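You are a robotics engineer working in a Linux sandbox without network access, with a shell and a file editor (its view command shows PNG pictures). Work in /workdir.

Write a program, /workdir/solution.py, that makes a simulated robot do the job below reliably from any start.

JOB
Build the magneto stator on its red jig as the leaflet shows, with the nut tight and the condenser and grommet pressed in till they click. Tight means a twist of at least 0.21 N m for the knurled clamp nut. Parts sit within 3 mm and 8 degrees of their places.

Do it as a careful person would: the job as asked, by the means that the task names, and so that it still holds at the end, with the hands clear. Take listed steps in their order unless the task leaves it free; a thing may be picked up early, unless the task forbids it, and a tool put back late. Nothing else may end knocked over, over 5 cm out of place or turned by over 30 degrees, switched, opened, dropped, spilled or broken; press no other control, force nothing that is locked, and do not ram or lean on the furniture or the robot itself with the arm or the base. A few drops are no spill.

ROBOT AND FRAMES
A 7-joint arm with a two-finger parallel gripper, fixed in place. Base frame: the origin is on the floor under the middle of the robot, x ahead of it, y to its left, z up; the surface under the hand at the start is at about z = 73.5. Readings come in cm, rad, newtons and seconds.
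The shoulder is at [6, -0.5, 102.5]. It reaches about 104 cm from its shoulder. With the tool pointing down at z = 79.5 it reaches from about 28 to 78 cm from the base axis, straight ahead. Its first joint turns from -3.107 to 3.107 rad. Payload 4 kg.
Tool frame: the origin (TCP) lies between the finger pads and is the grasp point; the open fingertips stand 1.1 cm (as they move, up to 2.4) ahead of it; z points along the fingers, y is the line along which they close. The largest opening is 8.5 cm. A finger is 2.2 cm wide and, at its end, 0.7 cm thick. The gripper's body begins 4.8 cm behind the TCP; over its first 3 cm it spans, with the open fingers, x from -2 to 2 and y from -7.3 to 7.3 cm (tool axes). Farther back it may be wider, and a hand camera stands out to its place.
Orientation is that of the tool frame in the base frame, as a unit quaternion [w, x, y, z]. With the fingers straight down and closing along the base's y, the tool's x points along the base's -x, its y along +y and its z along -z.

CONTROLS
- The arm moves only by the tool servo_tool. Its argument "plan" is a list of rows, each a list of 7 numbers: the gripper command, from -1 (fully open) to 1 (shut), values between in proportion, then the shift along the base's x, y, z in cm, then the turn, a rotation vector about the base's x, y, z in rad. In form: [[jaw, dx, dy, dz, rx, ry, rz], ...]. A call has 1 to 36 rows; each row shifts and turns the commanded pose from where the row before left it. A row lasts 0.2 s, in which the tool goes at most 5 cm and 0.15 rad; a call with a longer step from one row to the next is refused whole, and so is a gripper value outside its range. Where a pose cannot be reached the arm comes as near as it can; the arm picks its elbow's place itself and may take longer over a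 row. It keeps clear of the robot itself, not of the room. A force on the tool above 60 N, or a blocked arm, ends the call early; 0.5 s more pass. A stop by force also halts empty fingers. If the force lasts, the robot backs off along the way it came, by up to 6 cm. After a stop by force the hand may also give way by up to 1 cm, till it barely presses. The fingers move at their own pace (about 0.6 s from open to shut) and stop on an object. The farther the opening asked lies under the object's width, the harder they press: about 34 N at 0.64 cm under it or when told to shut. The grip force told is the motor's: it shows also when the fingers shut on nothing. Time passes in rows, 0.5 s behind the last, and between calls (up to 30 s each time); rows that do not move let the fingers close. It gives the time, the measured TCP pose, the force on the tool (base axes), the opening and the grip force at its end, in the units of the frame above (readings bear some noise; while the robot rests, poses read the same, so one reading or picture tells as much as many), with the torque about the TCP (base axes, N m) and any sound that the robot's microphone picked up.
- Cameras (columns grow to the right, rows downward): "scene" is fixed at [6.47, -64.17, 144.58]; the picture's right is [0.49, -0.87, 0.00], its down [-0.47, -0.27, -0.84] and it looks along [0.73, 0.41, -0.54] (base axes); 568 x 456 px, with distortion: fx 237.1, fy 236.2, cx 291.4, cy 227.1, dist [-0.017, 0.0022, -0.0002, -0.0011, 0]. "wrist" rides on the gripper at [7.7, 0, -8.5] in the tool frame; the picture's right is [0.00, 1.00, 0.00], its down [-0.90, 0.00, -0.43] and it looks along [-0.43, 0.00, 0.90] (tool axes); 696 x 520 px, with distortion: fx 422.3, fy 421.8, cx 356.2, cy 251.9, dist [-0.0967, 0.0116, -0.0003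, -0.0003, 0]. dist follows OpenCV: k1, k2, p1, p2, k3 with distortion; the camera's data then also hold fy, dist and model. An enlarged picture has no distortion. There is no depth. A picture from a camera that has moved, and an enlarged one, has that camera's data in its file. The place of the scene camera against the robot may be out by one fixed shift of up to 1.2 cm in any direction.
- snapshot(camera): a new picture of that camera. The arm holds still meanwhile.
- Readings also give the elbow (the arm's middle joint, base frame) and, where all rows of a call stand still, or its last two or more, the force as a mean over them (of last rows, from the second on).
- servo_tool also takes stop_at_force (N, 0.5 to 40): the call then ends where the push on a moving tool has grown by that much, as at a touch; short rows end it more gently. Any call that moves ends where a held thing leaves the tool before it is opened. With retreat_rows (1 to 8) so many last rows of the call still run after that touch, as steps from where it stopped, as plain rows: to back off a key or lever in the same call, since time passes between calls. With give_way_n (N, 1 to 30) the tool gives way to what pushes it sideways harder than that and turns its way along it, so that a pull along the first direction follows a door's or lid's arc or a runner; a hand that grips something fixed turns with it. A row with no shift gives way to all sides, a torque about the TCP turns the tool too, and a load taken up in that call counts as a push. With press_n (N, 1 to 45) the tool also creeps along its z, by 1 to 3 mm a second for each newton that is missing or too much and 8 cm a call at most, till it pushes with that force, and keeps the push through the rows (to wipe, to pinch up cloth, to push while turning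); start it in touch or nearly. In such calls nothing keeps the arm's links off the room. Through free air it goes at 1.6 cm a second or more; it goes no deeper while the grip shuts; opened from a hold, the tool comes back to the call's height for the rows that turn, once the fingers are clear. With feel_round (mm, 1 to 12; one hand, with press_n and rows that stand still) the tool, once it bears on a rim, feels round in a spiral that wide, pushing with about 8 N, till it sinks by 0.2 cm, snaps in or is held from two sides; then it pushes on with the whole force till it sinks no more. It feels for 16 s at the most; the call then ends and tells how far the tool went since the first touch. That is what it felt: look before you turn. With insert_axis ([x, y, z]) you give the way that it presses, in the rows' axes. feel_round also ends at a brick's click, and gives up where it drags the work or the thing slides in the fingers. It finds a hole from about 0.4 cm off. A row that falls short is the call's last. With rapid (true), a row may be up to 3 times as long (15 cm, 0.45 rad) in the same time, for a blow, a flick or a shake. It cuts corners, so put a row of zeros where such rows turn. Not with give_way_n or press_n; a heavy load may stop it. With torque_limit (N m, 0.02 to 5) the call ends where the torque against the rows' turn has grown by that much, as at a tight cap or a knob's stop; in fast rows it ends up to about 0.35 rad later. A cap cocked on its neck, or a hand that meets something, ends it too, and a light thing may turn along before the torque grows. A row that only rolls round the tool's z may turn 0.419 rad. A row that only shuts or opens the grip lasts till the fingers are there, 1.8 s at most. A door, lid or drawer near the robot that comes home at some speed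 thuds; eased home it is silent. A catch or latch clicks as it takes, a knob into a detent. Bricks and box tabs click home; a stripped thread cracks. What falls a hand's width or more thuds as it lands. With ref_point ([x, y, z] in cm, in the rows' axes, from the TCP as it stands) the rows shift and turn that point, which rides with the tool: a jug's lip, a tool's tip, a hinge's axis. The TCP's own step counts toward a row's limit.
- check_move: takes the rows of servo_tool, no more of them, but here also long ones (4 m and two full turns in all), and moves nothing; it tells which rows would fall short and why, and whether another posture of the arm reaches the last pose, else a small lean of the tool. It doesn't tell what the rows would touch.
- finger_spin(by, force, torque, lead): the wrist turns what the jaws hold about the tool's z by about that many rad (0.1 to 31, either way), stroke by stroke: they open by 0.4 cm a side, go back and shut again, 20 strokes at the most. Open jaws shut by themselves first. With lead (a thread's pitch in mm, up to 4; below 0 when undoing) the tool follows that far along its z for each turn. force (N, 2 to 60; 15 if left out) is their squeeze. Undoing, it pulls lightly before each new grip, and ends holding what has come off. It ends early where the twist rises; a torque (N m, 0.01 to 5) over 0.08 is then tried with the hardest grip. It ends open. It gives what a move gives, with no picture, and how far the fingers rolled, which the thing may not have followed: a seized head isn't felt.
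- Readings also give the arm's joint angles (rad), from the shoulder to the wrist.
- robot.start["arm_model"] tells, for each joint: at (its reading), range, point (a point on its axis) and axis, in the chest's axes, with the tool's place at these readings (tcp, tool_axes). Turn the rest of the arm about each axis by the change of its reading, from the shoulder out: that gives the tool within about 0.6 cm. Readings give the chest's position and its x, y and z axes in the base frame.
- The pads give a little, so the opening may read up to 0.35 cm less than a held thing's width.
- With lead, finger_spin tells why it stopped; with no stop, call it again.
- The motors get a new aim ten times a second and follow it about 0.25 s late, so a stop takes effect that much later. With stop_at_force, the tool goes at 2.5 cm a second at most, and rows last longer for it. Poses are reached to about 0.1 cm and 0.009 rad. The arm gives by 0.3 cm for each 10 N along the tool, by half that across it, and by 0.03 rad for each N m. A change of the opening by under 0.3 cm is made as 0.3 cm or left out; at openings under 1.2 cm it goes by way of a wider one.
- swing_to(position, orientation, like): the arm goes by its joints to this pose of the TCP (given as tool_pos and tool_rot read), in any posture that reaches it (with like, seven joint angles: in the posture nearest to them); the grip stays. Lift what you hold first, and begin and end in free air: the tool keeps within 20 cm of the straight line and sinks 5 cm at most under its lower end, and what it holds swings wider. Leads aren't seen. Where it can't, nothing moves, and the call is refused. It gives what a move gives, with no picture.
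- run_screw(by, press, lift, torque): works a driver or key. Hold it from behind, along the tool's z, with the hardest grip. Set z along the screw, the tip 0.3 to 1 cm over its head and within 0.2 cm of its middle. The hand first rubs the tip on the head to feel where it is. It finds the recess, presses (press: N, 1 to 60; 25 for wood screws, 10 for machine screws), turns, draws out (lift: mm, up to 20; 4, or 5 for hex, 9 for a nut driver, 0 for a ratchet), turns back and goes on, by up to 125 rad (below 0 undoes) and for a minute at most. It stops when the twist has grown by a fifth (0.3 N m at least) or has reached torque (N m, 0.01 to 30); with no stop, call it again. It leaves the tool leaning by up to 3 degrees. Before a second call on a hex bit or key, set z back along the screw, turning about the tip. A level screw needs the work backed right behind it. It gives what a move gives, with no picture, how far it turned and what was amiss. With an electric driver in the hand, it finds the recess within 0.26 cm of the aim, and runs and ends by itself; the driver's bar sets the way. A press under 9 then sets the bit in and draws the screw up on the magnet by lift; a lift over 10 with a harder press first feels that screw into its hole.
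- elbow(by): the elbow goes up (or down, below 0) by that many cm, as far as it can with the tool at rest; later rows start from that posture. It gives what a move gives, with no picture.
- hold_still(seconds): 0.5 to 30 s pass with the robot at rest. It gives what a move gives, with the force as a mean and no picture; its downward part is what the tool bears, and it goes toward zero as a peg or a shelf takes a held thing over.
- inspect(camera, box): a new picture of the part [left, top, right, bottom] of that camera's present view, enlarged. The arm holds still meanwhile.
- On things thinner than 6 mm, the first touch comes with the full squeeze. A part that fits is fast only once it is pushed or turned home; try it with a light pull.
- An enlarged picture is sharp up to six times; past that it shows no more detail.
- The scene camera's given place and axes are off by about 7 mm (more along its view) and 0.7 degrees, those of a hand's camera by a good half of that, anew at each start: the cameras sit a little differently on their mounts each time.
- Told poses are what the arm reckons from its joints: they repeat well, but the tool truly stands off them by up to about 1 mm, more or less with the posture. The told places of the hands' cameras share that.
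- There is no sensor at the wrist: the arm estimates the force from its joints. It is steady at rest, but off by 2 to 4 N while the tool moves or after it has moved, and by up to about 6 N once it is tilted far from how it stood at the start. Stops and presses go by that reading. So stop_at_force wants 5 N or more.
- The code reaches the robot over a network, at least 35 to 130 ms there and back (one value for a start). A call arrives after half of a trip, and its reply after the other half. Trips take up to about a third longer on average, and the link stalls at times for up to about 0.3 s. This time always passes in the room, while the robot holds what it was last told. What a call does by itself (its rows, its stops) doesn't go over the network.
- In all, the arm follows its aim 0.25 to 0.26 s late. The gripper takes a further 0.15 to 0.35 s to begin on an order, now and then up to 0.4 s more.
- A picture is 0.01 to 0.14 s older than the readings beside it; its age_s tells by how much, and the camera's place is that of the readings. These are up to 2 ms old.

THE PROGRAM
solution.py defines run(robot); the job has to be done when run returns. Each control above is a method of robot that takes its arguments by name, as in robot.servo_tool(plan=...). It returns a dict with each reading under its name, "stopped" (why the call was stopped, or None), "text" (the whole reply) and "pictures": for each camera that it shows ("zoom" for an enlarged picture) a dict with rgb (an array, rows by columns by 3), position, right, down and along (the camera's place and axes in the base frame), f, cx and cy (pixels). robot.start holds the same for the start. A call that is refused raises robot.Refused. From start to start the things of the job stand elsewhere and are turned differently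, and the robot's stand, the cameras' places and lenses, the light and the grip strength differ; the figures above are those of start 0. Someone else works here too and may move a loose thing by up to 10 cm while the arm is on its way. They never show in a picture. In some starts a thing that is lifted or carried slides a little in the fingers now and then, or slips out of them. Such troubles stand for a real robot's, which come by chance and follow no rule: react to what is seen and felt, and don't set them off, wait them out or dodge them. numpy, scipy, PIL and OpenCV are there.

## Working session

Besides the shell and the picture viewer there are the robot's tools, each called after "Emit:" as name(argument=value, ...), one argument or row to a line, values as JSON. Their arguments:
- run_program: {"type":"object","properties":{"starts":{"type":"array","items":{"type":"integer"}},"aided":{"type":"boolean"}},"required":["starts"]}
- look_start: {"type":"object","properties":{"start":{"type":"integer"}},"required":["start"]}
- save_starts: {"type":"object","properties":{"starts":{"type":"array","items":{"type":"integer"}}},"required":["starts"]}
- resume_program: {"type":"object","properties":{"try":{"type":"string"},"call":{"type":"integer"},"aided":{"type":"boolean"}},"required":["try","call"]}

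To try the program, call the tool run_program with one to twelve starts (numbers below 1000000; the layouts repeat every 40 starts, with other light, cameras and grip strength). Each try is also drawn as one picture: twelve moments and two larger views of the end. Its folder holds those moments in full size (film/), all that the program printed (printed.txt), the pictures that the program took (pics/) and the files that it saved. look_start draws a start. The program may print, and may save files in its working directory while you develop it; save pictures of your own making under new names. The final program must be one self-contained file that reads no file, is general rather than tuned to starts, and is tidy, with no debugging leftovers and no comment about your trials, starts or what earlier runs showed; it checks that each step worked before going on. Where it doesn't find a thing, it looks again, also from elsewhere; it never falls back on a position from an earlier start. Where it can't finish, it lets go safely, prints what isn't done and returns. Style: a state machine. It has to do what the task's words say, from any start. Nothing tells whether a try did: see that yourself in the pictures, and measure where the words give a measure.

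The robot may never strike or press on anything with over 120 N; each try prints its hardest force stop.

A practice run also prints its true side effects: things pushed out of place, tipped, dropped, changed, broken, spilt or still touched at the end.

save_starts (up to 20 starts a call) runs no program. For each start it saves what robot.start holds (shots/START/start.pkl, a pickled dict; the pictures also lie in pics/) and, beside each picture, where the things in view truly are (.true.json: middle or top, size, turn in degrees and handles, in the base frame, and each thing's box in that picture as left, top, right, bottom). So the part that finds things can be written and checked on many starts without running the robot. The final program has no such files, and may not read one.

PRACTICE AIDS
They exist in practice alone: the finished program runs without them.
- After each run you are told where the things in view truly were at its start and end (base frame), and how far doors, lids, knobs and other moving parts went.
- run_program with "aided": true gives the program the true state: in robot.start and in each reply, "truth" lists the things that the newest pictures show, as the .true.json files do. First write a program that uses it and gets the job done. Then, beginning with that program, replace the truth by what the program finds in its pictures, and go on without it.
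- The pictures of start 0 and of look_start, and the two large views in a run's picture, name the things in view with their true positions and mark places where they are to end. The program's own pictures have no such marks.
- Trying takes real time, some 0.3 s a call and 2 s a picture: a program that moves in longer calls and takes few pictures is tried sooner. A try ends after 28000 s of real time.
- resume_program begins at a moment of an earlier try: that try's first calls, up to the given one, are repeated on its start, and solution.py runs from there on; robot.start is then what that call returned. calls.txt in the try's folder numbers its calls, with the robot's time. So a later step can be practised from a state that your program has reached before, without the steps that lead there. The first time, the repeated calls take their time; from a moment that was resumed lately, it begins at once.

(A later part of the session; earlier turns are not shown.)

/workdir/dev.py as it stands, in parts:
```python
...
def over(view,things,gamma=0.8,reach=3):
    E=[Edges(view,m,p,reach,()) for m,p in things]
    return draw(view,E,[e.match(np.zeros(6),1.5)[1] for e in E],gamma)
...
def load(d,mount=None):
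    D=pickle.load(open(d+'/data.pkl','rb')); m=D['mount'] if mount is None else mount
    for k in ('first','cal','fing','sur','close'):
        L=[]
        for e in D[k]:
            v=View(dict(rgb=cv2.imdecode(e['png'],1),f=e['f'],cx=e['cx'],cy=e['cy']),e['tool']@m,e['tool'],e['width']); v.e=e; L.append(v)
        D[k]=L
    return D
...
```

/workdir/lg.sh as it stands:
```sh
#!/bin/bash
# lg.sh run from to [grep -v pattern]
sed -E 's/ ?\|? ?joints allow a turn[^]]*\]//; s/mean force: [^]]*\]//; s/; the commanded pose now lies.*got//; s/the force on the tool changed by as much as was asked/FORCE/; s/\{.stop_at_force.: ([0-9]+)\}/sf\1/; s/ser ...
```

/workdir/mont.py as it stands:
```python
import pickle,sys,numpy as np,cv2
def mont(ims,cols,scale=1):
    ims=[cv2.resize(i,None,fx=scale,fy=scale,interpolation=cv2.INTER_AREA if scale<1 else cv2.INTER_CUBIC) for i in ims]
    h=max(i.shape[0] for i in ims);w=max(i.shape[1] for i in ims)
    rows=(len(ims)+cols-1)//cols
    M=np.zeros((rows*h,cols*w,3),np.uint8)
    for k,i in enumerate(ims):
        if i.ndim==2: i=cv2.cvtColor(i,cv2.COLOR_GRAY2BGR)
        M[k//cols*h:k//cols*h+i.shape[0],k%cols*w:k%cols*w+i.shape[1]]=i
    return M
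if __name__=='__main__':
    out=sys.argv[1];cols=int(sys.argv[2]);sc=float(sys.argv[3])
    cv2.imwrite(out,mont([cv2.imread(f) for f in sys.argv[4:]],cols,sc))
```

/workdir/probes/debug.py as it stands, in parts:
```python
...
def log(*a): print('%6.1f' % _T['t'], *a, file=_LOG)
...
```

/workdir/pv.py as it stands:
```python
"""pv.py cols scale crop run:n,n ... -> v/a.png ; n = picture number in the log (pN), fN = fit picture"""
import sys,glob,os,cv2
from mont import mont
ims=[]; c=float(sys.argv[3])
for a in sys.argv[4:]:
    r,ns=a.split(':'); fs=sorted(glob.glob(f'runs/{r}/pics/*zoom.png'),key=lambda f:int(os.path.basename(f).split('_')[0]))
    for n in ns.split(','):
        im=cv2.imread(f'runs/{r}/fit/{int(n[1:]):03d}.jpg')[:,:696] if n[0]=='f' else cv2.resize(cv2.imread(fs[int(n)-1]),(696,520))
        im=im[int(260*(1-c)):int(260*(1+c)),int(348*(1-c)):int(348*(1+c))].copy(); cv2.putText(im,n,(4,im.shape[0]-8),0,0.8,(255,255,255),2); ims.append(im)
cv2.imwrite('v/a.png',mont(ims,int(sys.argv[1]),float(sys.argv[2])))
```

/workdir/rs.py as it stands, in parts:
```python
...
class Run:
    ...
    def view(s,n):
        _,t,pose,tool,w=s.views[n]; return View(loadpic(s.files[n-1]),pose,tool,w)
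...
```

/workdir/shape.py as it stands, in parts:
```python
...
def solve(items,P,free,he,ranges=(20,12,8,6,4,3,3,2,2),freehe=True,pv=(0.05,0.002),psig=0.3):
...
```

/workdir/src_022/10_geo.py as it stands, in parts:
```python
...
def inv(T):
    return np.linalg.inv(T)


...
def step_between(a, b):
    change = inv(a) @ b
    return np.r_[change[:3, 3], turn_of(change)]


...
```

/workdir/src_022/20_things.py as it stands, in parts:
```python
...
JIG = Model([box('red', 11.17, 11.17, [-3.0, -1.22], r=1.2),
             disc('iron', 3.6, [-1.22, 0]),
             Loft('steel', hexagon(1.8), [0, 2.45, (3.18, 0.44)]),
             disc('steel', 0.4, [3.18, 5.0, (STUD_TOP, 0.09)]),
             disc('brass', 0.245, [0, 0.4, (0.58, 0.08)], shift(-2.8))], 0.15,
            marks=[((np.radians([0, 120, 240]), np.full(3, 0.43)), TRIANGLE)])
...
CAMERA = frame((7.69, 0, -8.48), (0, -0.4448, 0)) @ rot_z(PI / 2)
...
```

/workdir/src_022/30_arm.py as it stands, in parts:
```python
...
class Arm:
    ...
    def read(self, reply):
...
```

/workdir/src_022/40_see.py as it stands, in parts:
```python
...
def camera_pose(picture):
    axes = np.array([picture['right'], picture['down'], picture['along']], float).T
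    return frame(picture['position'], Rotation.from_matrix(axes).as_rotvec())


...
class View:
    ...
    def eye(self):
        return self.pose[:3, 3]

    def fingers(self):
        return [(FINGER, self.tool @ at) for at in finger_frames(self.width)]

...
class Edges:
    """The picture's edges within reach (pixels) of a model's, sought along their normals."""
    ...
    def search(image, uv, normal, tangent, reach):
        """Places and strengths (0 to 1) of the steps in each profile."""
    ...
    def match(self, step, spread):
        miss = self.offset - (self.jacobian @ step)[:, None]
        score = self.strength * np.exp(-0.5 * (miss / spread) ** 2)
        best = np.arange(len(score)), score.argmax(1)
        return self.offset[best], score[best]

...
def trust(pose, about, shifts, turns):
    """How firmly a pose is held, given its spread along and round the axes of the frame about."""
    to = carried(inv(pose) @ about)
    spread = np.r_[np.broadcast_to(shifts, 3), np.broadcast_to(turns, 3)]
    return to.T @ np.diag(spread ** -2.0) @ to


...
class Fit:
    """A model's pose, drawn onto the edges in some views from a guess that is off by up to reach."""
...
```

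View /workdir/v/a.png

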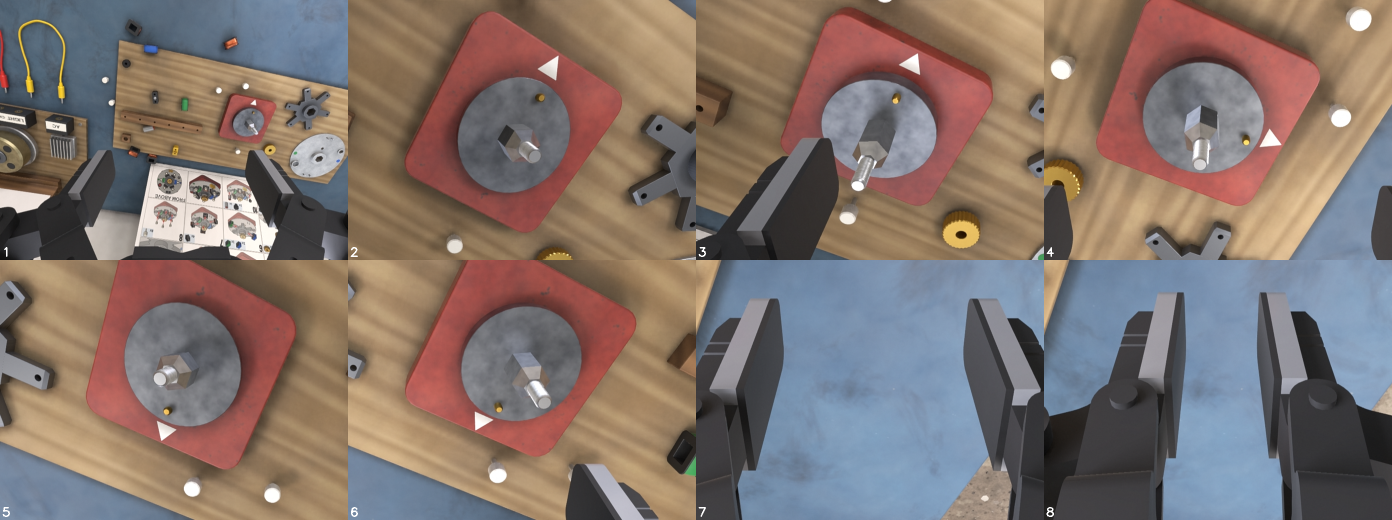

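```bash
cd /workdir && ./lg.sh 022_start20 60 205 | grep -E 'fit|[A-Z]{4}|feel|sf7' | cut -c1-210 | head -70
```

```text
 79.7 PICK back plate p22 
 87.1 fit1 pick sup 0.94 seen 110 shift [0.11 0.06 0. ] turn [-0.2 0.5 0.2]
 90.5 #50 9 sf7 [ 6.99 23.55 -0.1 ] F [-2. -0. -1.] w 4.72 e114 q7 -0.4
 94.5 CARRY back plate p23 
 97.3 ALIGN back plate p23 
 97.3 fit2 refit_grip sup 0.95 seen 90 shift [-0.34 -0. -0.01] turn [-0.2 -0.1 -0.1]
 97.3 fit3 refit_grip sup 0.95 seen 90 shift [-0.34 -0.01 -0.01] turn [-0.2 -0.1 -0.1]
 97.3 fit4 refit sup 0.00 seen 0 shift [0. 0. 0.] turn [-0. 0. 0.]
 97.3 fit5 refit sup 0.00 seen 0 shift [0. 0. 0.] turn [-0. 0. 0.]
 99.8 #56 4 sf7 [0.2 0.02 8.5 ] F [ 0. -1. -1.] w 3.57 e133 q7 -0.2
 99.8 fit6 refit_grip sup 0.95 seen 90 shift [ 0. -0. -0.] turn [-0.1 0. 0. ]
 99.8 fit7 refit_grip sup 0.95 seen 90 shift [ 0. -0. -0.] turn [-0.1 0. 0. ]
 99.8 fit8 refit sup 0.00 seen 0 shift [0. 0. 0.] turn [-0. 0. 0.]
 99.8 fit9 refit sup 0.00 seen 0 shift [0. 0. 0.] turn [-0. 0. 0.]
 100.9 #58 1 sf7 [0.21 0.03 8.54] F [ 0. -1. -1.] w 3.57 e133 q7 -0.2
 100.9 INSERT back plate p25 
 108.2 #59 36 sf7 [0.08 0.02 5.57] F [-2. -0. 0.] w 3.57 e132 q7 -0.2 | stopped in row 33: FORCE
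 112.2 #60 2 {'press_n': 10, 'feel_round': 2, 'insert_axis': array([ 0, 0, -1])} [-0.01 -0.01 3.15] F [-0. -1. 1.] w 3.57 e131 q7 -0.2 | the tool went since the first touch: [-0.04, -0.02, -1.34] | stopped in r
 112.2 fit10 refit_grip sup 0.90 seen 90 shift [-0.02 0. -0.01] turn [-0.4 -0.7 1.4]
 112.2 fit11 refit_grip sup 0.90 seen 89 shift [-0.02 0. -0.01] turn [-0.4 -0.7 1.4]
 115.1 CHECK back plate p26 
 121.6 fit12 refit sup 0.94 seen 69 shift [-0.02 0.07 -0. ] turn [ 0. -0. 0.1]
 121.6 fit13 seated sup 0.93 seen 218 shift [ 0.03 -0.11 0.15] turn [ 0.5 0.1 -0.5]
 121.6 NEXT_SEAT back plate p28 (real 233 cpu 28)
 121.6 CHOOSE core p28 
 121.6 LOCATE core p28 
 127.2 PICK core p30 
 138.8 fit14 pick sup 0.86 seen 113 shift [ 0.15 -0.03 0. ] turn [0. 0.3 0. ]
 142.1 #75 9 sf7 [-4.95 13.94 0.44] F [-0. -1. 1.] w 4.33 e126 q7 -0.9
 145.2 CARRY core p31 
 147.5 ALIGN core p31 
 147.5 fit15 refit_grip sup 0.93 seen 94 shift [-0.31 -0.01 -0.02] turn [-0. -0.4 0. ]
 147.5 fit16 refit_grip sup 0.93 seen 94 shift [-0.31 -0. -0.02] turn [ 0. -0.4 0. ]
 147.5 fit17 refit sup 0.66 seen 0 shift [-0.01 -0.02 -0. ] turn [ 0. -0. -0.]
 147.5 fit18 refit sup 1.00 seen 0 shift [-0.02 -0.06 -0. ] turn [ 0. 0. -0.]
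 150.2 #81 5 sf7 [ 0.36 -0.1 9.02] F [ 3. 1. -3.] w 3.15 e130 q7 -0.6
 150.2 fit19 refit_grip sup 0.94 seen 94 shift [0. 0. 0.] turn [-0. 0. -0.]
 150.2 fit20 refit_grip sup 0.94 seen 94 shift [0. 0. 0.] turn [-0. 0. -0.]
 150.2 fit21 refit sup 0.00 seen 0 shift [ 0. -0. 0.] turn [ 0. -0. 0.]
 150.2 fit22 refit sup 0.00 seen 0 shift [ 0. -0. 0.] turn [ 0. -0. 0.]
 151.3 #83 1 sf7 [ 0.38 -0.09 9.07] F [ 3. 1. -3.] w 3.15 e130 q7 -0.6
 151.3 INSERT core p33 
 158.2 #84 36 sf7 [ 0.28 -0.14 6.23] F [-1. -2. -1.] w 3.15 e129 q7 -0.6 | stopped in row 32: FORCE
 161.8 #85 2 {'press_n': 10, 'feel_round': 2, 'insert_axis': array([ 0, 0, -1])} [ 0.13 -0.15 4.95] F [-2. 0. -0.] w 3.15 e129 q7 -0.7 | the tool went since the first touch: [-0.21, 0.03, -0.63] | stopped in ro
 161.8 fit23 refit_grip sup 0.88 seen 91 shift [-0.02 -0. 0.02] turn [ 0. -0.3 -2.1]
 161.8 fit24 refit_grip sup 0.87 seen 92 shift [-0.02 -0. 0.01] turn [ 0.1 -0.6 -2.1]
 164.4 CHECK core p34 
 169.2 fit25 refit sup 1.00 seen 11 shift [ 0.02 -0.05 -0.01] turn [-0. 0. 0.]
 169.2 fit26 seated sup 0.91 seen 241 shift [-0.01 -0.06 0.15] turn [-0.3 0.4 0.3]
 169.2 NEXT_SEAT core p36 (real 318 cpu 39)
 169.2 CHOOSE washer p36 
 169.2 LOCATE washer p36 
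 175.5 PICK washer p38 
 180.1 fit27 pick sup 0.79 seen 15 shift [-0.01 -0.14 0. ] turn [ 0.4 0.1 -0.5]
 183.5 #100 9 sf7 [-6.42 27.33 -0.02] F [-1. 2. 1.] w 3.84 e120 q7 -2.2
 186.1 CARRY washer p39 
 189.0 ALIGN washer p39 
 189.0 fit28 refit_grip sup 0.94 seen 15 shift [-0.18 -0.01 -0.02] turn [0. 0.9 0.1]
 189.0 fit29 refit_grip sup 0.94 seen 16 shift [-0.26 -0.02 0.12] turn [-0.7 -2. -0.5]
 189.0 fit30 refit sup 0.92 seen 65 shift [ 0.02 -0.08 0.02] turn [ 0. -0. 0.1]
 191.7 #106 5 sf7 [ 0.01 -0.24 7.88] F [ 0. 0. -1.] w 2.79 e130 q7 -2.0
 191.7 fit31 refit_grip sup 0.97 seen 15 shift [ 0.02 -0. -0.02] turn [-0.3 0.2 -0.1]
 191.7 fit32 refit_grip sup 0.98 seen 15 shift [-0.07 -0.01 0.13] turn [ 0.2 -2.9 -0.3]
 191.7 fit33 refit sup 0.90 seen 57 shift [0. 0.02 0.01] turn [ 0. -0. 0.]
 192.8 #108 1 sf7 [ 0. -0.24 7.88] F [-2. -0. 1.] w 2.79 e130 q7 -2.0
 192.8 INSERT washer p41 
 195.2 #109 22 sf7 [-0.04 -0.24 7.57] F [-2. 0. 0.] w 2.79 e130 q7 -2.0 | stopped in row 9: FORCE
 199.1 #110 2 {'press_n': 10, 'feel_round': 2, 'insert_axis': array([ 0, 0, -1])} [-0.12 -0.25 5.77] F [-2. 0. 0.] w 2.79 e130 q7 -2.0 | the tool went since the first touch: [-0.11, -0.01, -1.79] | stopped in r
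 199.1 fit34 refit_grip sup 0.81 seen 15 shift [-0.02 -0. 0.03] turn [-0.1 0.5 -0. ]
 199.1 fit35 refit_grip sup 0.80 seen 15 shift [-0.1 0.01 0.16] turn [ 0.1 -2.3 0.5]
```

```bash
cd /workdir && ./lg.sh 022_start20 430 540 | cut -c1-180 | head -70
```

```text
 433.1 #149 10 [ -3.41 -25.62 10.1 ] F [-1. -1. -2.] w 8.53 e134 q7 -0.6
 435.3 #151 7 [-10.66 -30.69 10.84] F [0. 0. 0.] w 8.53 e137 q7 -0.9
 435.3 study blue coil [-11.4 -25.2 -2.1] t0 s31/0.92
 435.3 PICK blue coil p53 
 435.3 plan w2.80 tilt0 camhi u-0.00 d0.90 play0.55
 442.4 #153 16 [-11.37 -25.08 2.65] F [-1. -2. -1.] w 3.89 e135 q7 0.3
 442.4 fit47 pick sup 0.88 seen 23 shift [ 0.16 -0.02 0. ] turn [-0. 0.1 -0.3]
 443.4 #155 1 [-11.17 -25.13 1.66] F [-2. 1. -0.] w 3.89 e135 q7 0.2
 445.8 #156 9 sf7 [-11.14 -25.14 -0.59] F [-0. -0. 0.] w 3.89 e133 q7 0.2
 447.0 #157 1 [-11.13 -25.15 -0.56] F [-0. -0. 1.] w 2.79 e133 q7 0.2 
 448.4 #158 4 [-11.21 -25.12 2.4 ] F [ 2. -0. -1.] w 2.79 e135 q7 0.2
 448.4 CARRY blue coil p54 
 452.8 #159 18 [-0.14 6.5 5.9 ] F [-1. 1. -1.] w 2.79 e127 q7 1.0
 452.8 ALIGN blue coil p54 
 452.8 fit48 refit_grip sup 0.66 seen 20 shift [-0.22 0. -0.05] turn [-0.4 1.8 -0.1]
 452.8 fit49 refit_grip sup 0.90 seen 22 shift [-0.61 -0.01 0.37] turn [1. 1.7 0.6]
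 452.8 fit50 refit sup 0.82 seen 10 shift [ 0.01 0.13 -0. ] turn [-0. -0. -0.1]
 452.8 fit51 refit sup 0.79 seen 10 shift [0.01 0.14 0. ] turn [-0. 0. -0.2]
 453.9 #161 1 [-0.15 7.13 5.92] F [-1. -0. -2.] w 2.79 e127 q7 1.0
 455.9 #162 7 sf7 [-0.19 7.15 3.63] F [-0. 1. 0.] w 2.79 e126 q7 1.0
 455.9 fit52 refit_grip sup 0.86 seen 21 shift [-0.02 -0.01 0.03] turn [ 0.6 -0. 0.7]
 455.9 fit53 refit_grip sup 0.88 seen 22 shift [-0. 0. 0.01] turn [-0.3 -0.1 -0. ]
 455.9 fit54 refit sup 0.92 seen 19 shift [-0.01 0. 0.01] turn [-0. -0. 0.1]
 456.9 #164 1 sf7 [-0.17 7.16 3.74] F [-1. 0. 1.] w 2.79 e126 q7 1.0
 456.9 INSERT blue coil p56 
 460.8 #165 20 sf7 [-0.23 6.37 3.77] F [-0. -0. 1.] w 2.79 e127 q7 1.0 | stopped in row 16: FORCE
 462.0 #166 3 [-0.12 7.04 3.52] F [ 0. 0. -2.] w 2.79 e126 q7 1.0
 465.7 #167 19 sf7 [-0.18 6.34 3.62] F [-1. 1. -2.] w 2.79 e127 q7 1.0 | stopped in row 16: FORCE
 466.9 #168 3 [-0.21 7.05 3.58] F [-1. -0. -0.] w 2.79 e126 q7 1.0
 470.2 #169 19 sf7 [-0.23 6.34 3.69] F [-1. 2. -0.] w 2.79 e127 q7 1.0 | stopped in row 13: FORCE
 471.4 #170 3 [-0.11 7.04 3.63] F [-1. -1. -1.] w 2.79 e126 q7 1.0
 474.9 #171 19 sf7 [-0.14 6.35 3.64] F [-1. 0. 0.] w 2.79 e127 q7 1.0 | stopped in row 14: FORCE
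 476.1 #172 3 [-0.17 7.06 3.82] F [ 1. -0. 1.] w 2.79 e126 q7 1.0
 479.3 #173 19 sf7 [-0.19 6.37 3.85] F [-0. 0. -2.] w 2.79 e127 q7 1.0 | stopped in row 13: FORCE
 480.5 #174 3 [-0.18 7.03 3.53] F [-1. -1. -2.] w 2.79 e126 q7 1.0
 484.1 #175 19 sf7 [-0.22 6.34 3.64] F [-1. -0. -2.] w 2.79 e126 q7 1.0 | stopped in row 15: FORCE
 485.3 #176 3 [-0.07 7.1 3.52] F [-2. 0. -1.] w 2.79 e126 q7 1.0
 489.0 #177 19 sf7 [-0.14 6.35 3.6 ] F [ 0. 1. -2.] w 2.79 e126 q7 1.0 | stopped in row 15: FORCE
 490.2 #178 3 [-0.24 6.98 3.78] F [ 1. -0. -2.] w 2.79 e126 q7 1.0
 493.9 #179 19 sf7 [-0.23 6.34 3.77] F [-1. -0. -0.] w 2.79 e127 q7 1.0 | stopped in row 16: FORCE
 495.1 #180 3 [-0.11 7.03 3.73] F [-0. -1. 0.] w 2.79 e126 q7 1.0
 498.4 #181 19 sf7 [-0.15 6.33 3.73] F [-1. -0. -0.] w 2.79 e127 q7 1.0 | stopped in row 13: FORCE
 500.0 #182 5 sf25 [-0.1 7.38 3.75] F [-1. 0. 0.] w 2.79 e126 q7 1.0
 501.4 #183 4 [-0.05 7.38 6.8 ] F [-0. -1. 0.] w 2.79 e127 q7 1.0
 501.4 CARRY blue coil p56 
 502.5 #184 2 [-0.2 7.21 6.33] F [-0. 0. 2.] w 2.79 e127 q7 1.0
 502.5 ALIGN blue coil p56 
 502.5 fit55 refit_grip sup 0.87 seen 21 shift [-0. -0. -0.01] turn [0. 0. 0.1]
 502.5 fit56 refit_grip sup 0.88 seen 21 shift [ 0.01 0.01 -0.03] turn [-0.1 0. -0.2]
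 502.5 fit57 refit sup 0.87 seen 17 shift [ 0. -0.02 -0. ] turn [-0. -0. -0.2]
 503.6 #186 1 [-0.23 7.22 6.32] F [-0. 0. 2.] w 2.79 e127 q7 1.0
 505.8 #187 8 sf7 [-0.18 7.16 3.69] F [ 0. -1. 1.] w 2.79 e126 q7 1.0
 505.8 fit58 refit_grip sup 0.88 seen 21 shift [-0. -0. 0.] turn [ 0.2 -0.1 0.3]
 505.8 fit59 refit_grip sup 0.90 seen 21 shift [ 0.01 0.01 -0.01] turn [ 0.2 -0.1 0.1]
 505.8 fit60 refit sup 0.81 seen 19 shift [-0.01 -0.01 0.01] turn [-0. -0. 0.3]
 505.8 fit61 refit sup 0.84 seen 19 shift [-0. -0.01 0.01] turn [-0. -0. 0.3]
 506.9 #189 1 sf7 [-0.12 7.19 3.75] F [ 0. -1. 0.] w 2.79 e126 q7 1.0
 506.9 INSERT blue coil p58 
 510.8 #190 20 sf7 [-0.21 6.39 3.74] F [ 0. -1. -0.] w 2.79 e127 q7 1.0 | stopped in row 17: FORCE
 512.0 #191 3 [-0.19 7.08 3.57] F [ 0. 0. -1.] w 2.79 e126 q7 1.0
 515.7 #192 19 sf7 [-0.21 6.37 3.68] F [-0. 1. -0.] w 2.79 e127 q7 1.0 | stopped in row 15: FORCE
 516.9 #193 3 [-0.25 7.03 3.6 ] F [-1. -1. -2.] w 2.79 e126 q7 1.0
 520.4 #194 19 sf7 [-0.26 6.35 3.69] F [ 2. -1. 1.] w 2.79 e127 q7 1.0 | stopped in row 15: FORCE
 521.6 #195 3 [-0.09 7.09 3.63] F [ 0. -3. -1.] w 2.79 e126 q7 1.0
 524.5 #196 19 sf7 [-0.11 6.38 3.66] F [ 1. 0. -2.] w 2.79 e126 q7 1.0 | stopped in row 11: FORCE
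 525.7 #197 3 [-0.17 7.05 3.73] F [ 1. -1. 1.] w 2.79 e127 q7 1.0
 529.0 #198 19 sf7 [-0.18 6.38 3.81] F [ 0. 2. -0.] w 2.79 e127 q7 1.0 | stopped in row 13: FORCE
 530.1 #199 3 [-0.26 7.1 3.58] F [ 0. -1. -1.] w 2.79 e126 q7 1.0
 533.7 #200 19 sf7 [-0.32 6.35 3.59] F [ 2. -1. 0.] w 2.79 e127 q7 1.0 | stopped in row 14: FORCE
 534.9 #201 3 [-0.08 7.09 3.61] F [-1. 1. 0.] w 2.79 e126 q7 1.0
```

```bash
cd /workdir && cat > q8.py <<'E'
from rs import *
def calviews(R):
    L=open(f'runs/{R.r}/log.txt').read()
    import re
    n=int(re.findall(r'CALIBRATE\s+p(\d+)',L)[-1])
    return [R.view(n+k) for k in range(1,6)],[R.view(n+k) for k in (6,7)]
def sup(views,fv,jig):
    a=[Fit([v],JIG,jig,0.05,held=trust(jig,jig,0.002,0.0005)).support for v in views]
    b=[]
    for v in fv:
        for m,p in v.fingers():
            e=Edges(v,m,p,3,()); sc=e.match(np.zeros(6),1.5)[1]; b.append((e.length*(sc>0.15)).sum()/e.length.sum())
    return np.round(a,2),np.round(b,2)
if __name__=='__main__':
    for r in sys.argv[1:]:
        R=Run(r); S=R.states[0]; views,fv=calviews(R)
        for v in views+fv: v.pose=v.tool@S['mount']
        print(r,*sup(views,fv,S['jig']))
    cv2.imwrite('v/a.png',mont([over(v,v.fingers()) for v in fv]+[over(v,[(JIG,S['jig'])]) for v in views[:2]],2,1.0))
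E
python3 q8.py $(ls runs | grep -E '^0(15|22)_' | grep -v start20) 022_start20
```

```text
015_start10 [0.99 0.98 0.99 0.95 0.98] [0.95 0.97 0.96 0.87]
015_start12 [0.98 0.95 0.99 0.97 0.98] [0.95 0.97 0.95 0.93]
015_start14 [0.95 0.97 0.99 0.96 0.92] [0.99 0.94 0.95 0.86]
015_start2 [0.97 0.97 0.98 0.93 0.96] [0.99 0.96 0.95 0.92]
015_start6 [0.99 0.71 0.99 0.96 0.96] [0.99 0.98 0.94 0.87]
015_start7 [0.94 0.97 0.96 0.95 0.96] [0.99 0.98 0.96 0.94]
015_start8 [0.97 0.97 0.98 0.95 0.97] [0.95 0.99 0.95 0.92]
015_start9 [0.97 0.98 0.99 0.96 0.97] [0.99 0.97 0.98 0.9 ]
022_start11 [0.97 0.95 0.99 0.97 0.98] [0.96 0.99 0.94 0.92]
022_start13 [0.97 0.97 0.98 0.9  0.97] [0.98 0.99 0.93 0.96]
022_start15 [0.94 0.97 0.96 0.92 0.97] [0.99 0.99 0.94 0.93]
022_start16 [0.89 0.97 0.98 0.89 0.98] [0.99 0.99 0.95 0.99]
022_start17 [0.99 0.94 0.96 0.95 0.97] [0.98 0.96 0.95 0.9 ]
022_start18 [0.97 0.97 0.99 0.95 0.97] [0.99 0.97 0.94 0.84]
022_start19 [0.85 0.98 0.99 0.98 0.96] [0.95 0.99 0.95 0.94]
022_start6 [0.98 0.9  0.99 0.96 0.97] [0.98 0.99 0.94 0.88]
022_start8 [0.95 0.97 0.98 0.95 0.97] [0.95 0.99 0.95 0.9 ]
022_start20 [0.95 0.96 0.98 0.96 0.96] [0.93 0.91 0.93 0.93]
```

View /workdir/v/a.png

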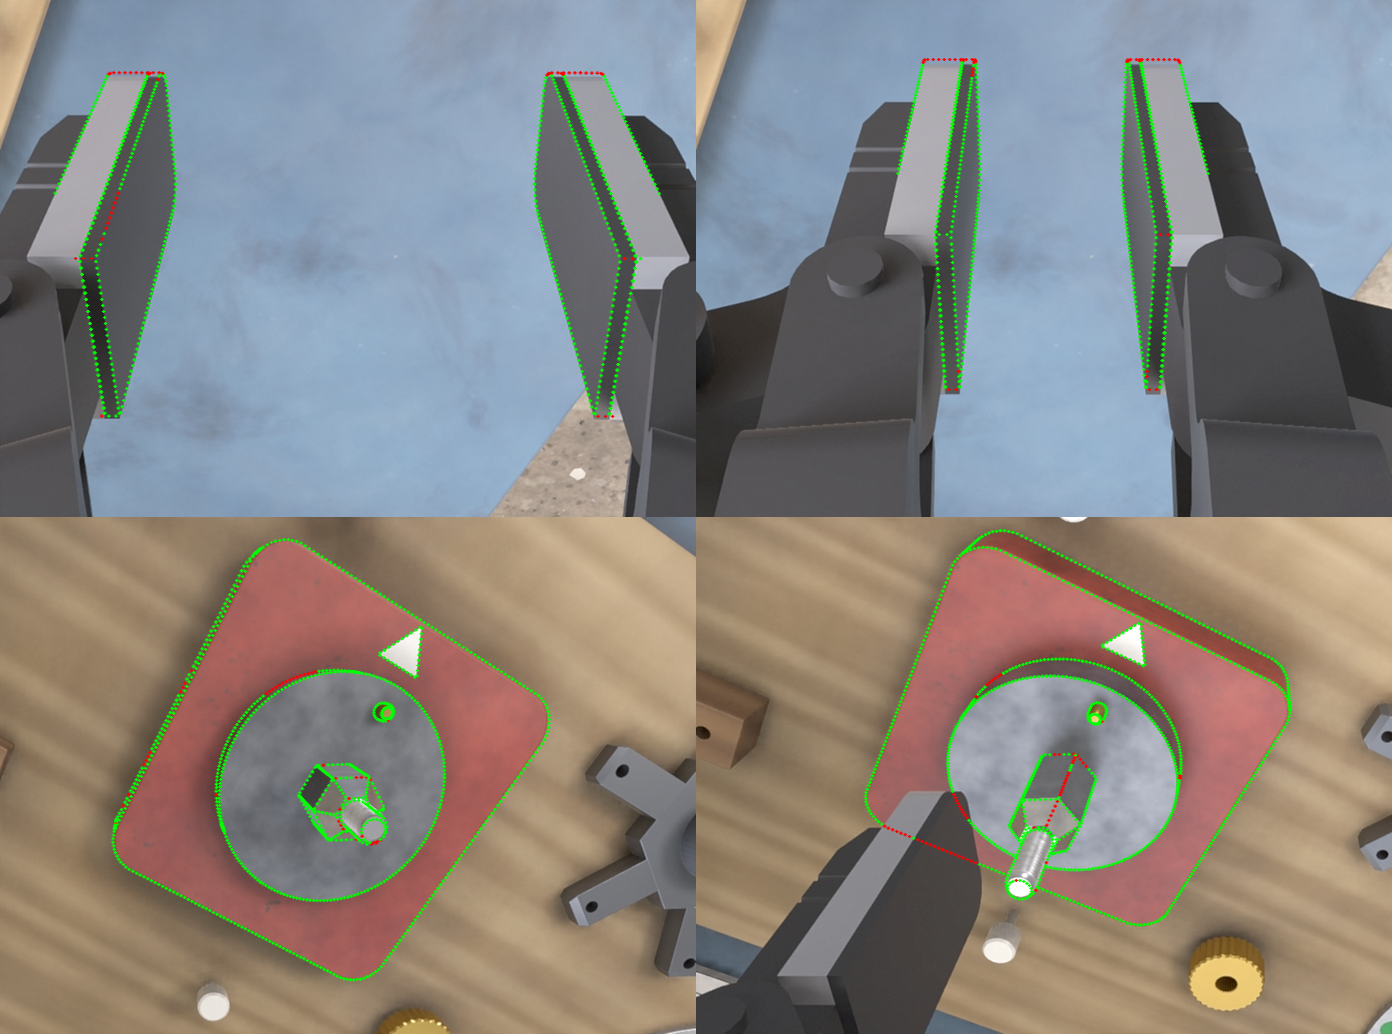

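```bash
cd /workdir && python3 pv.py 3 0.66 0.9 022_start20:f47,f48,f49,f52,f54,f15
```

```text
(no output)
```

View /workdir/v/a.png

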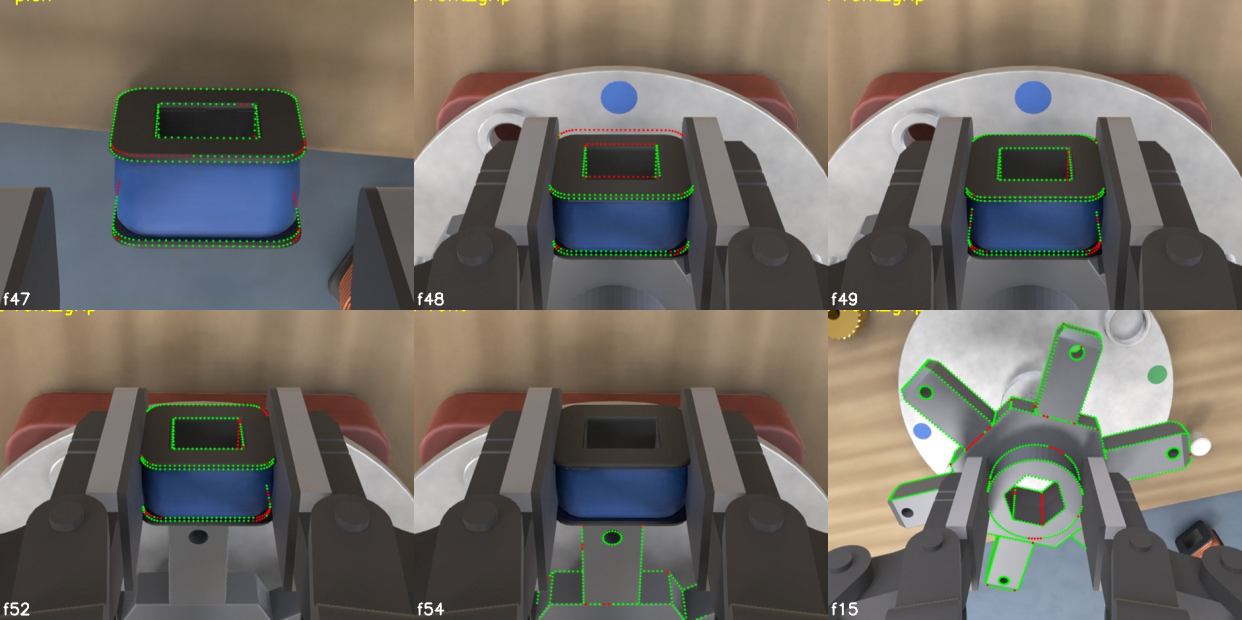

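```bash
cd /workdir && cat > q9.py <<'E'
import sys,re,numpy as np
np.set_printoptions(suppress=True,precision=2,linewidth=200)
rows={}
for r in sys.argv[1:]:
    L=open(f'runs/{r}/log.txt').read().split('\n'); picked=False
    per=[]
    for i,l in enumerate(L):
        if ' PICK ' in l: picked=True; kind=re.search(r'PICK (.*?)\s+p\d',l).group(1)
        m=re.search(r'plan w([\d.]+) tilt(\d+)',l)
        if m: w=m.group(1); tl=m.group(2)
        if 'refit_grip' in l and picked:
            picked=False
            def P(x):
                m=re.search(r'sup ([\d.]+).*shift \[(.*?)\] turn \[(.*?)\]',x); return np.r_[float(m.group(1)),np.array(m.group(2).split(),float),np.array(m.group(3).split(),float)]
            a,b=P(l),P(L[i+1]); k='coil' if 'coil' in kind else kind
            rows.setdefault((k,w),[]).append(np.r_[a[[0,1,3,5]],b[[0,1,3,5]]]); per.append(np.r_[a[[0,1,3,5]],b[[0,1,3,5]]])
    if per: print(r,len(per),np.median(per,0))
for k,v in sorted(rows.items()): print(k,len(v),np.median(v,0),'sd',np.std(v,0)[[1,2,5,6]])
E
python3 q9.py $(ls runs | grep -E '^0(15|22)_')
```

```text
015_start10 31 [ 0.94 -0.01  0.    0.    0.94 -0.03  0.02  0.1 ]
015_start12 28 [ 0.96 -0.01  0.03 -0.05  0.97 -0.04  0.08  0.  ]
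015_start14 30 [ 0.94 -0.04  0.03  0.2   0.94 -0.07  0.06  0.15]
015_start2 27 [ 0.95  0.    0.02 -0.1   0.95  0.    0.06  0.  ]
015_start6 25 [ 0.96  0.    0.02 -0.3   0.96 -0.01  0.02 -0.4 ]
015_start7 24 [ 0.95 -0.01 -0.01 -0.2   0.95 -0.01 -0.01 -0.2 ]
015_start8 13 [ 0.91 -0.01  0.01  0.    0.91 -0.01  0.01  0.  ]
015_start9 23 [ 0.96 -0.01  0.03  0.    0.96 -0.04  0.05  0.1 ]
022_start11 22 [ 0.97 -0.03  0.02 -0.1   0.96 -0.04  0.06  0.  ]
022_start13 23 [ 0.94  0.    0.03 -0.1   0.96 -0.01  0.05 -0.2 ]
022_start15 36 [ 0.93 -0.03  0.01 -0.2   0.92 -0.04  0.01 -0.3 ]
022_start16 33 [ 0.94  0.    0.04 -0.2   0.94 -0.03  0.09  0.1 ]
022_start17 13 [ 0.96 -0.02  0.02 -0.1   0.96 -0.04  0.05 -0.5 ]
022_start18 25 [ 0.96  0.    0.03 -0.2   0.96 -0.02  0.04 -0.1 ]
022_start19 5 [0.94 0.03 0.01 0.2  0.95 0.01 0.02 0.2 ]
022_start20 8 [ 0.95 -0.14 -0.01 -0.25  0.95 -0.18  0.1  -0.25]
022_start6 26 [ 0.96  0.01  0.01 -0.1   0.96 -0.01  0.03 -0.1 ]
022_start8 28 [ 0.94 -0.02  0.03  0.    0.95 -0.04  0.07  0.1 ]
('back plate', '3.60') 18 [ 0.94 -0.01 -0.01  0.1   0.94 -0.01 -0.01  0.1 ] sd [0.08 0.03 0.08 0.03]
('coil', '1.50') 5 [ 0.86  0.03 -0.01 -0.4   0.96 -0.24  0.23 -4.8 ] sd [0.08 0.03 0.13 0.16]
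('coil', '2.20') 1 [ 0.97  0.   -0.03  0.    0.96  0.   -0.03  0.  ] sd [0. 0. 0. 0.]
('coil', '2.80') 113 [ 0.95 -0.01  0.03 -0.6   0.96 -0.03  0.07 -0.3 ] sd [0.05 0.06 0.09 0.13]
('condenser', '1.60') 27 [ 0.97  0.03  0.    0.3   0.97  0.03 -0.01  0.3 ] sd [0.05 0.07 0.06 0.08]
('condenser', '3.00') 3 [ 0.97 -0.01 -0.05 -0.3   0.99  0.06 -0.1   6.  ] sd [0.05 0.04 0.04 0.04]
('core', '3.20') 19 [ 0.92  0.02 -0.03  0.    0.92  0.02 -0.03  0.  ] sd [0.08 0.04 0.08 0.04]
('grommet', '1.70') 21 [ 0.91 -0.01  0.01  0.    0.91 -0.03  0.02 -0.1 ] sd [0.04 0.06 0.04 0.07]
('nut', '3.00') 30 [ 0.93  0.02 -0.01  0.1   0.93  0.02 -0.03  0.15] sd [0.04 0.04 0.05 0.07]
('peg', '1.20') 122 [ 0.95 -0.01  0.02 -0.1   0.95 -0.04  0.06 -0.1 ] sd [0.05 0.03 0.06 0.09]
('peg', '2.20') 2 [ 0.93  0.04 -0.06  0.4   0.92  0.07 -0.09 -1.4 ] sd [0.01 0.04 0.01 0.04]
('pickup', '1.29') 1 [0.94 0.01 0.03 0.2  0.96 0.01 0.03 0.2 ] sd [0. 0. 0. 0.]
('pickup', '2.39') 1 [0.99 0.05 0.09 0.7  0.99 0.04 0.1  0.7 ] sd [0. 0. 0. 0.]
('pickup', '2.79') 17 [ 0.99 -0.04  0.09  0.8   0.99 -0.05  0.12  0.9 ] sd [0.02 0.04 0.03 0.05]
('terminal block', '1.20') 1 [ 0.97  0.01 -0.02 -0.7   0.98  0.01 -0.03 -0.7 ] sd [0. 0. 0. 0.]
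('terminal block', '1.29') 2 [ 0.95 -0.05  0.1   0.4   0.96 -0.06  0.12  0.  ] sd [0.05 0.05 0.05 0.06]
('terminal block', '2.39') 18 [ 1.   -0.03  0.04 -0.6   1.   -0.03  0.06 -0.7 ] sd [0.04 0.05 0.05 0.06]
('washer', '2.78') 19 [ 0.95 -0.03  0.03  0.2   0.94 -0.07  0.1  -0.7 ] sd [0.05 0.04 0.07 0.08]
```

```bash
cd /workdir && cat > q10.py <<'E'
from rs import *
import re
for r in sys.argv[1:]:
    R=Run(r); L=open(f'runs/{r}/log.txt').read(); out=[]
    for t,n in re.findall(r'([\d.]+) ALIGN .*?p(\d+)',L)[:12]:
        S=[x for x in R.states if abs(x['t']-float(t))<0.06][-1]
        v=R.views[int(n)+1]; d=step_between(S['tool'],v[3]); out.append(np.r_[d[:3],np.degrees(d[3:]),v[3][:3,3]-S['tool'][:3,3]])
    print(r,np.mean(out,0).round(2),np.std(out,0).round(2))
E
python3 q10.py $(ls runs | grep -E '^0(22)_'); cat runs/022_start20/pics/$(ls runs/022_start20/pics | grep json | head -1); ls runs/022_start20/pics | head -5;  cat runs/022_start20/pics/$(ls runs/022_start20/pics | grep zoom.json | head -1)
```

```text
022_start11 [-0.01 -0.02  0.01  0.04 -0.01  0.02 -0.03  0.03 -0.01] [0.03 0.03 0.02 0.09 0.09 0.04 0.02 0.01 0.02]
022_start13 [-0.01 -0.   -0.01 -0.01 -0.01 -0.05  0.01  0.02  0.01] [0.02 0.03 0.02 0.04 0.05 0.06 0.02 0.03 0.02]
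022_start15 [-0.01  0.02  0.03 -0.03  0.04 -0.02 -0.02 -0.02 -0.03] [0.03 0.02 0.02 0.06 0.06 0.06 0.02 0.03 0.02]
022_start16 [-0.01  0.01  0.   -0.03  0.   -0.02 -0.02 -0.   -0.  ] [0.02 0.03 0.02 0.09 0.07 0.05 0.02 0.02 0.02]
{"position": [22.75, 63.65, 144.38], "right": [-0.8766, -0.4812, 0.0], "down": [-0.3092, 0.5633, -0.7662], "along": [0.3687, -0.6717, -0.6426], "f": 293.5, "cx": 291.4, "cy": 227.1, "fy": 292.3, "dist": [-0.017, 0.0022, -0.0002, -0.0011, 0], "model": "radial", "age_s": 0.022}000_scene.json
000_scene.png
000_wrist.json
000_wrist.png
002_zoom.json
{"position": [47.42, -2.75, 117.33], "right": [-0.1989, 0.98, -0.0021], "down": [0.8847, 0.1806, 0.4295], "along": [0.4213, 0.0835, -0.903], "f": 373.1, "cx": 356.9, "cy": 249.4, "age_s": 0.047}Traceback (most recent call last):
  File "/workdir/q10.py", line 7, in <module>
    v=R.views[int(n)+1]; d=step_between(S['tool'],v[3]); out.append(np.r_[d[:3],np.degrees(d[3:]),v[3][:3,3]-S['tool'][:3,3]])
      ~~~~~~~^^^^^^^^^^
KeyError: 107
```

```bash
cd /workdir && python3 q10.py 022_start18 022_start19 022_start20 022_start6 022_start8; for s in 20 16 18 6; do cat runs/022_start$s/pics/000_wrist.json; echo; done
```

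```text
022_start18 [-0.    0.   -0.   -0.04  0.01 -0.01  0.   -0.    0.  ] [0.01 0.02 0.03 0.05 0.09 0.05 0.02 0.01 0.03]
022_start19 [-0.02 -0.03 -0.02 -0.03 -0.06 -0.08 -0.02  0.03  0.02] [0.02 0.02 0.01 0.07 0.04 0.04 0.01 0.01 0.01]
022_start20 [ 0.2   0.1   0.    0.03 -0.03 -0.    0.19  0.09  0.  ] [0.09 0.12 0.02 0.08 0.08 0.04 0.09 0.14 0.02]
022_start6 [-0.01 -0.01  0.    0.07  0.    0.05 -0.02  0.02 -0.  ] [0.04 0.05 0.05 0.1  0.09 0.04 0.04 0.04 0.05]
022_start8 [-0.01 -0.   -0.01 -0.02 -0.   -0.02  0.01  0.01  0.01] [0.02 0.02 0.03 0.1  0.05 0.05 0.02 0.01 0.03]
{"position": [33.69, 10.9, 117.8], "right": [0.0003, 1.0, 0.0015], "down": [0.9028, -0.001, 0.43], "along": [0.43, 0.0012, -0.9028], "f": 422.3, "cx": 356.2, "cy": 251.9, "fy": 421.8, "dist": [-0.0967, 0.0116, -0.0003, -0.0003, 0], "model": "radial", "age_s": 0.032}
{"position": [42.76, -19.86, 109.57], "right": [-0.0013, 1.0, 0.0002], "down": [0.9031, 0.0011, 0.4294], "along": [0.4294, 0.0007, -0.9031], "f": 422.3, "cx": 356.2, "cy": 251.9, "fy": 421.8, "dist": [-0.0967, 0.0116, -0.0003, -0.0003, 0], "model": "radial", "age_s": 0.031}
{"position": [37.3, -23.97, 115.1], "right": [0.0006, 1.0, -0.0013], "down": [0.9025, 0.0, 0.4308], "along": [0.4308, -0.0013, -0.9025], "f": 422.3, "cx": 356.2, "cy": 251.9, "fy": 421.8, "dist": [-0.0967, 0.0116, -0.0003, -0.0003, 0], "model": "radial", "age_s": 0.031}
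{"position": [38.1, -4.95, 112.87], "right": [0.0002, 1.0, 0.0005], "down": [0.9032, -0.0004, 0.4292], "along": [0.4292, 0.0003, -0.9032], "f": 422.3, "cx": 356.2, "cy": 251.9, "fy": 421.8, "dist": [-0.0967, 0.0116, -0.0003, -0.0003, 0], "model": "radial", "age_s": 0.081}
```

```bash
cd /workdir && cat > q10.py <<'E'
from rs import *
import re
for r in sys.argv[1:]:
    R=Run(r); L=open(f'runs/{r}/log.txt').read(); A=[];b=[]
    for t,n in re.findall(r'([\d.]+) ALIGN .*?p(\d+)',L):
        S=[x for x in R.states if abs(x['t']-float(t))<0.06][-1]
        if int(n)+1 not in R.views: continue
        cam=camera_pose(json.load(open(R.files[int(n)][:-4]+'.json')))
        T=cam@inv(CAMERA)
        A.append(np.c_[T[:3,:3],np.eye(3)]); b.append(T[:3,3]-S['tool'][:3,3])
    A=np.vstack(A); b=np.concatenate(b)
    x=np.linalg.solve(A.T@A+1e-3*np.eye(6),A.T@b)
    xt=np.linalg.lstsq(A[:,:3],b,rcond=None)[0]; xb=np.linalg.lstsq(A[:,3:],b,rcond=None)[0]
    print(r,len(b)//3,'both',x.round(2),'%.3f'%np.std(b-A@x),'| tool',xt.round(2),'%.3f'%np.std(b-A[:,:3]@xt),'| base',xb.round(2),'%.3f'%np.std(b-A[:,3:]@xb))
E
python3 q10.py $(ls runs | grep -E '^0(15|22)_')
```

```text
015_start10 23 both [-0.01 -0.01  0.02  0.04 -0.05  0.03] 0.016 | tool [-0.01  0.   -0.  ] 0.040 | base [ 0.03 -0.05  0.01] 0.018
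015_start12 22 both [-0.01  0.    0.02  0.02  0.08  0.03] 0.023 | tool [-0.01 -0.01 -0.01] 0.039 | base [0.02 0.08 0.02] 0.025
015_start14 24 both [-0.01  0.    0.03 -0.02  0.09  0.05] 0.022 | tool [-0.01 -0.03 -0.02] 0.052 | base [-0.03  0.09  0.02] 0.022
015_start2 23 both [-0.01 -0.01  0.19  0.01 -0.1   0.19] 0.018 | tool [0.02 0.01 0.  ] 0.048 | base [ 0.01 -0.09 -0.  ] 0.019
015_start6 22 both [-0.01 -0.    0.09  0.06  0.02  0.08] 0.027 | tool [0.01 0.01 0.01] 0.038 | base [ 0.06  0.02 -0.01] 0.029
015_start7 20 both [-0.    0.01 -0.25  0.09  0.02 -0.24] 0.022 | tool [ 0.02  0.   -0.01] 0.046 | base [0.09 0.02 0.01] 0.023
015_start8 13 both [-0.02  0.02 -0.4   0.02  0.07 -0.41] 0.027 | tool [-0.05 -0.01  0.  ] 0.039 | base [ 0.01  0.07 -0.  ] 0.031
015_start9 23 both [-0.   -0.    0.13 -0.01 -0.09  0.14] 0.021 | tool [ 0.    0.02 -0.02] 0.047 | base [-0.01 -0.09  0.02] 0.022
022_start11 21 both [-0.   -0.01 -0.12 -0.01  0.08 -0.11] 0.016 | tool [-0.02 -0.04 -0.  ] 0.042 | base [-0.01  0.09  0.  ] 0.016
022_start13 21 both [-0.01  0.01  0.01 -0.08  0.04  0.02] 0.019 | tool [-0.04  0.02 -0.01] 0.050 | base [-0.08  0.04  0.01] 0.020
022_start15 24 both [-0.    0.01  0.07  0.08 -0.    0.08] 0.027 | tool [ 0.02 -0.01 -0.  ] 0.045 | base [ 0.08 -0.    0.01] 0.028
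022_start16 28 both [-0.01  0.   -0.07 -0.12  0.02 -0.06] 0.019 | tool [-0.05  0.02 -0.02] 0.062 | base [-0.12  0.02  0.02] 0.020
022_start17 11 both [-0.01 -0.01  0.18 -0.06 -0.07  0.19] 0.021 | tool [-0.04 -0.04 -0.01] 0.038 | base [-0.07 -0.07  0.01] 0.023
022_start18 22 both [-0.01  0.   -0.09 -0.09 -0.03 -0.08] 0.019 | tool [-0.04  0.02 -0.01] 0.043 | base [-0.1  -0.04  0.01] 0.020
022_start19 5 both [ 0.   -0.01  0.01 -0.02 -0.1   0.04] 0.013 | tool [-0.01  0.06 -0.03] 0.040 | base [-0.02 -0.1   0.03] 0.014
022_start20 14 both [ 0.19  0.01  0.34 -0.07 -0.06  0.25] 0.017 | tool [ 0.15 -0.03  0.09] 0.037 | base [-0.05  0.05 -0.09] 0.092
022_start6 20 both [-0.01 -0.01  0.07  0.07  0.01  0.07] 0.038 | tool [ 0.01 -0.01 -0.  ] 0.048 | base [0.06 0.02 0.  ] 0.039
022_start8 24 both [-0.   -0.   -0.01  0.02  0.07 -0.  ] 0.023 | tool [-0.02 -0.01 -0.  ] 0.037 | base [0.02 0.07 0.  ] 0.023
```

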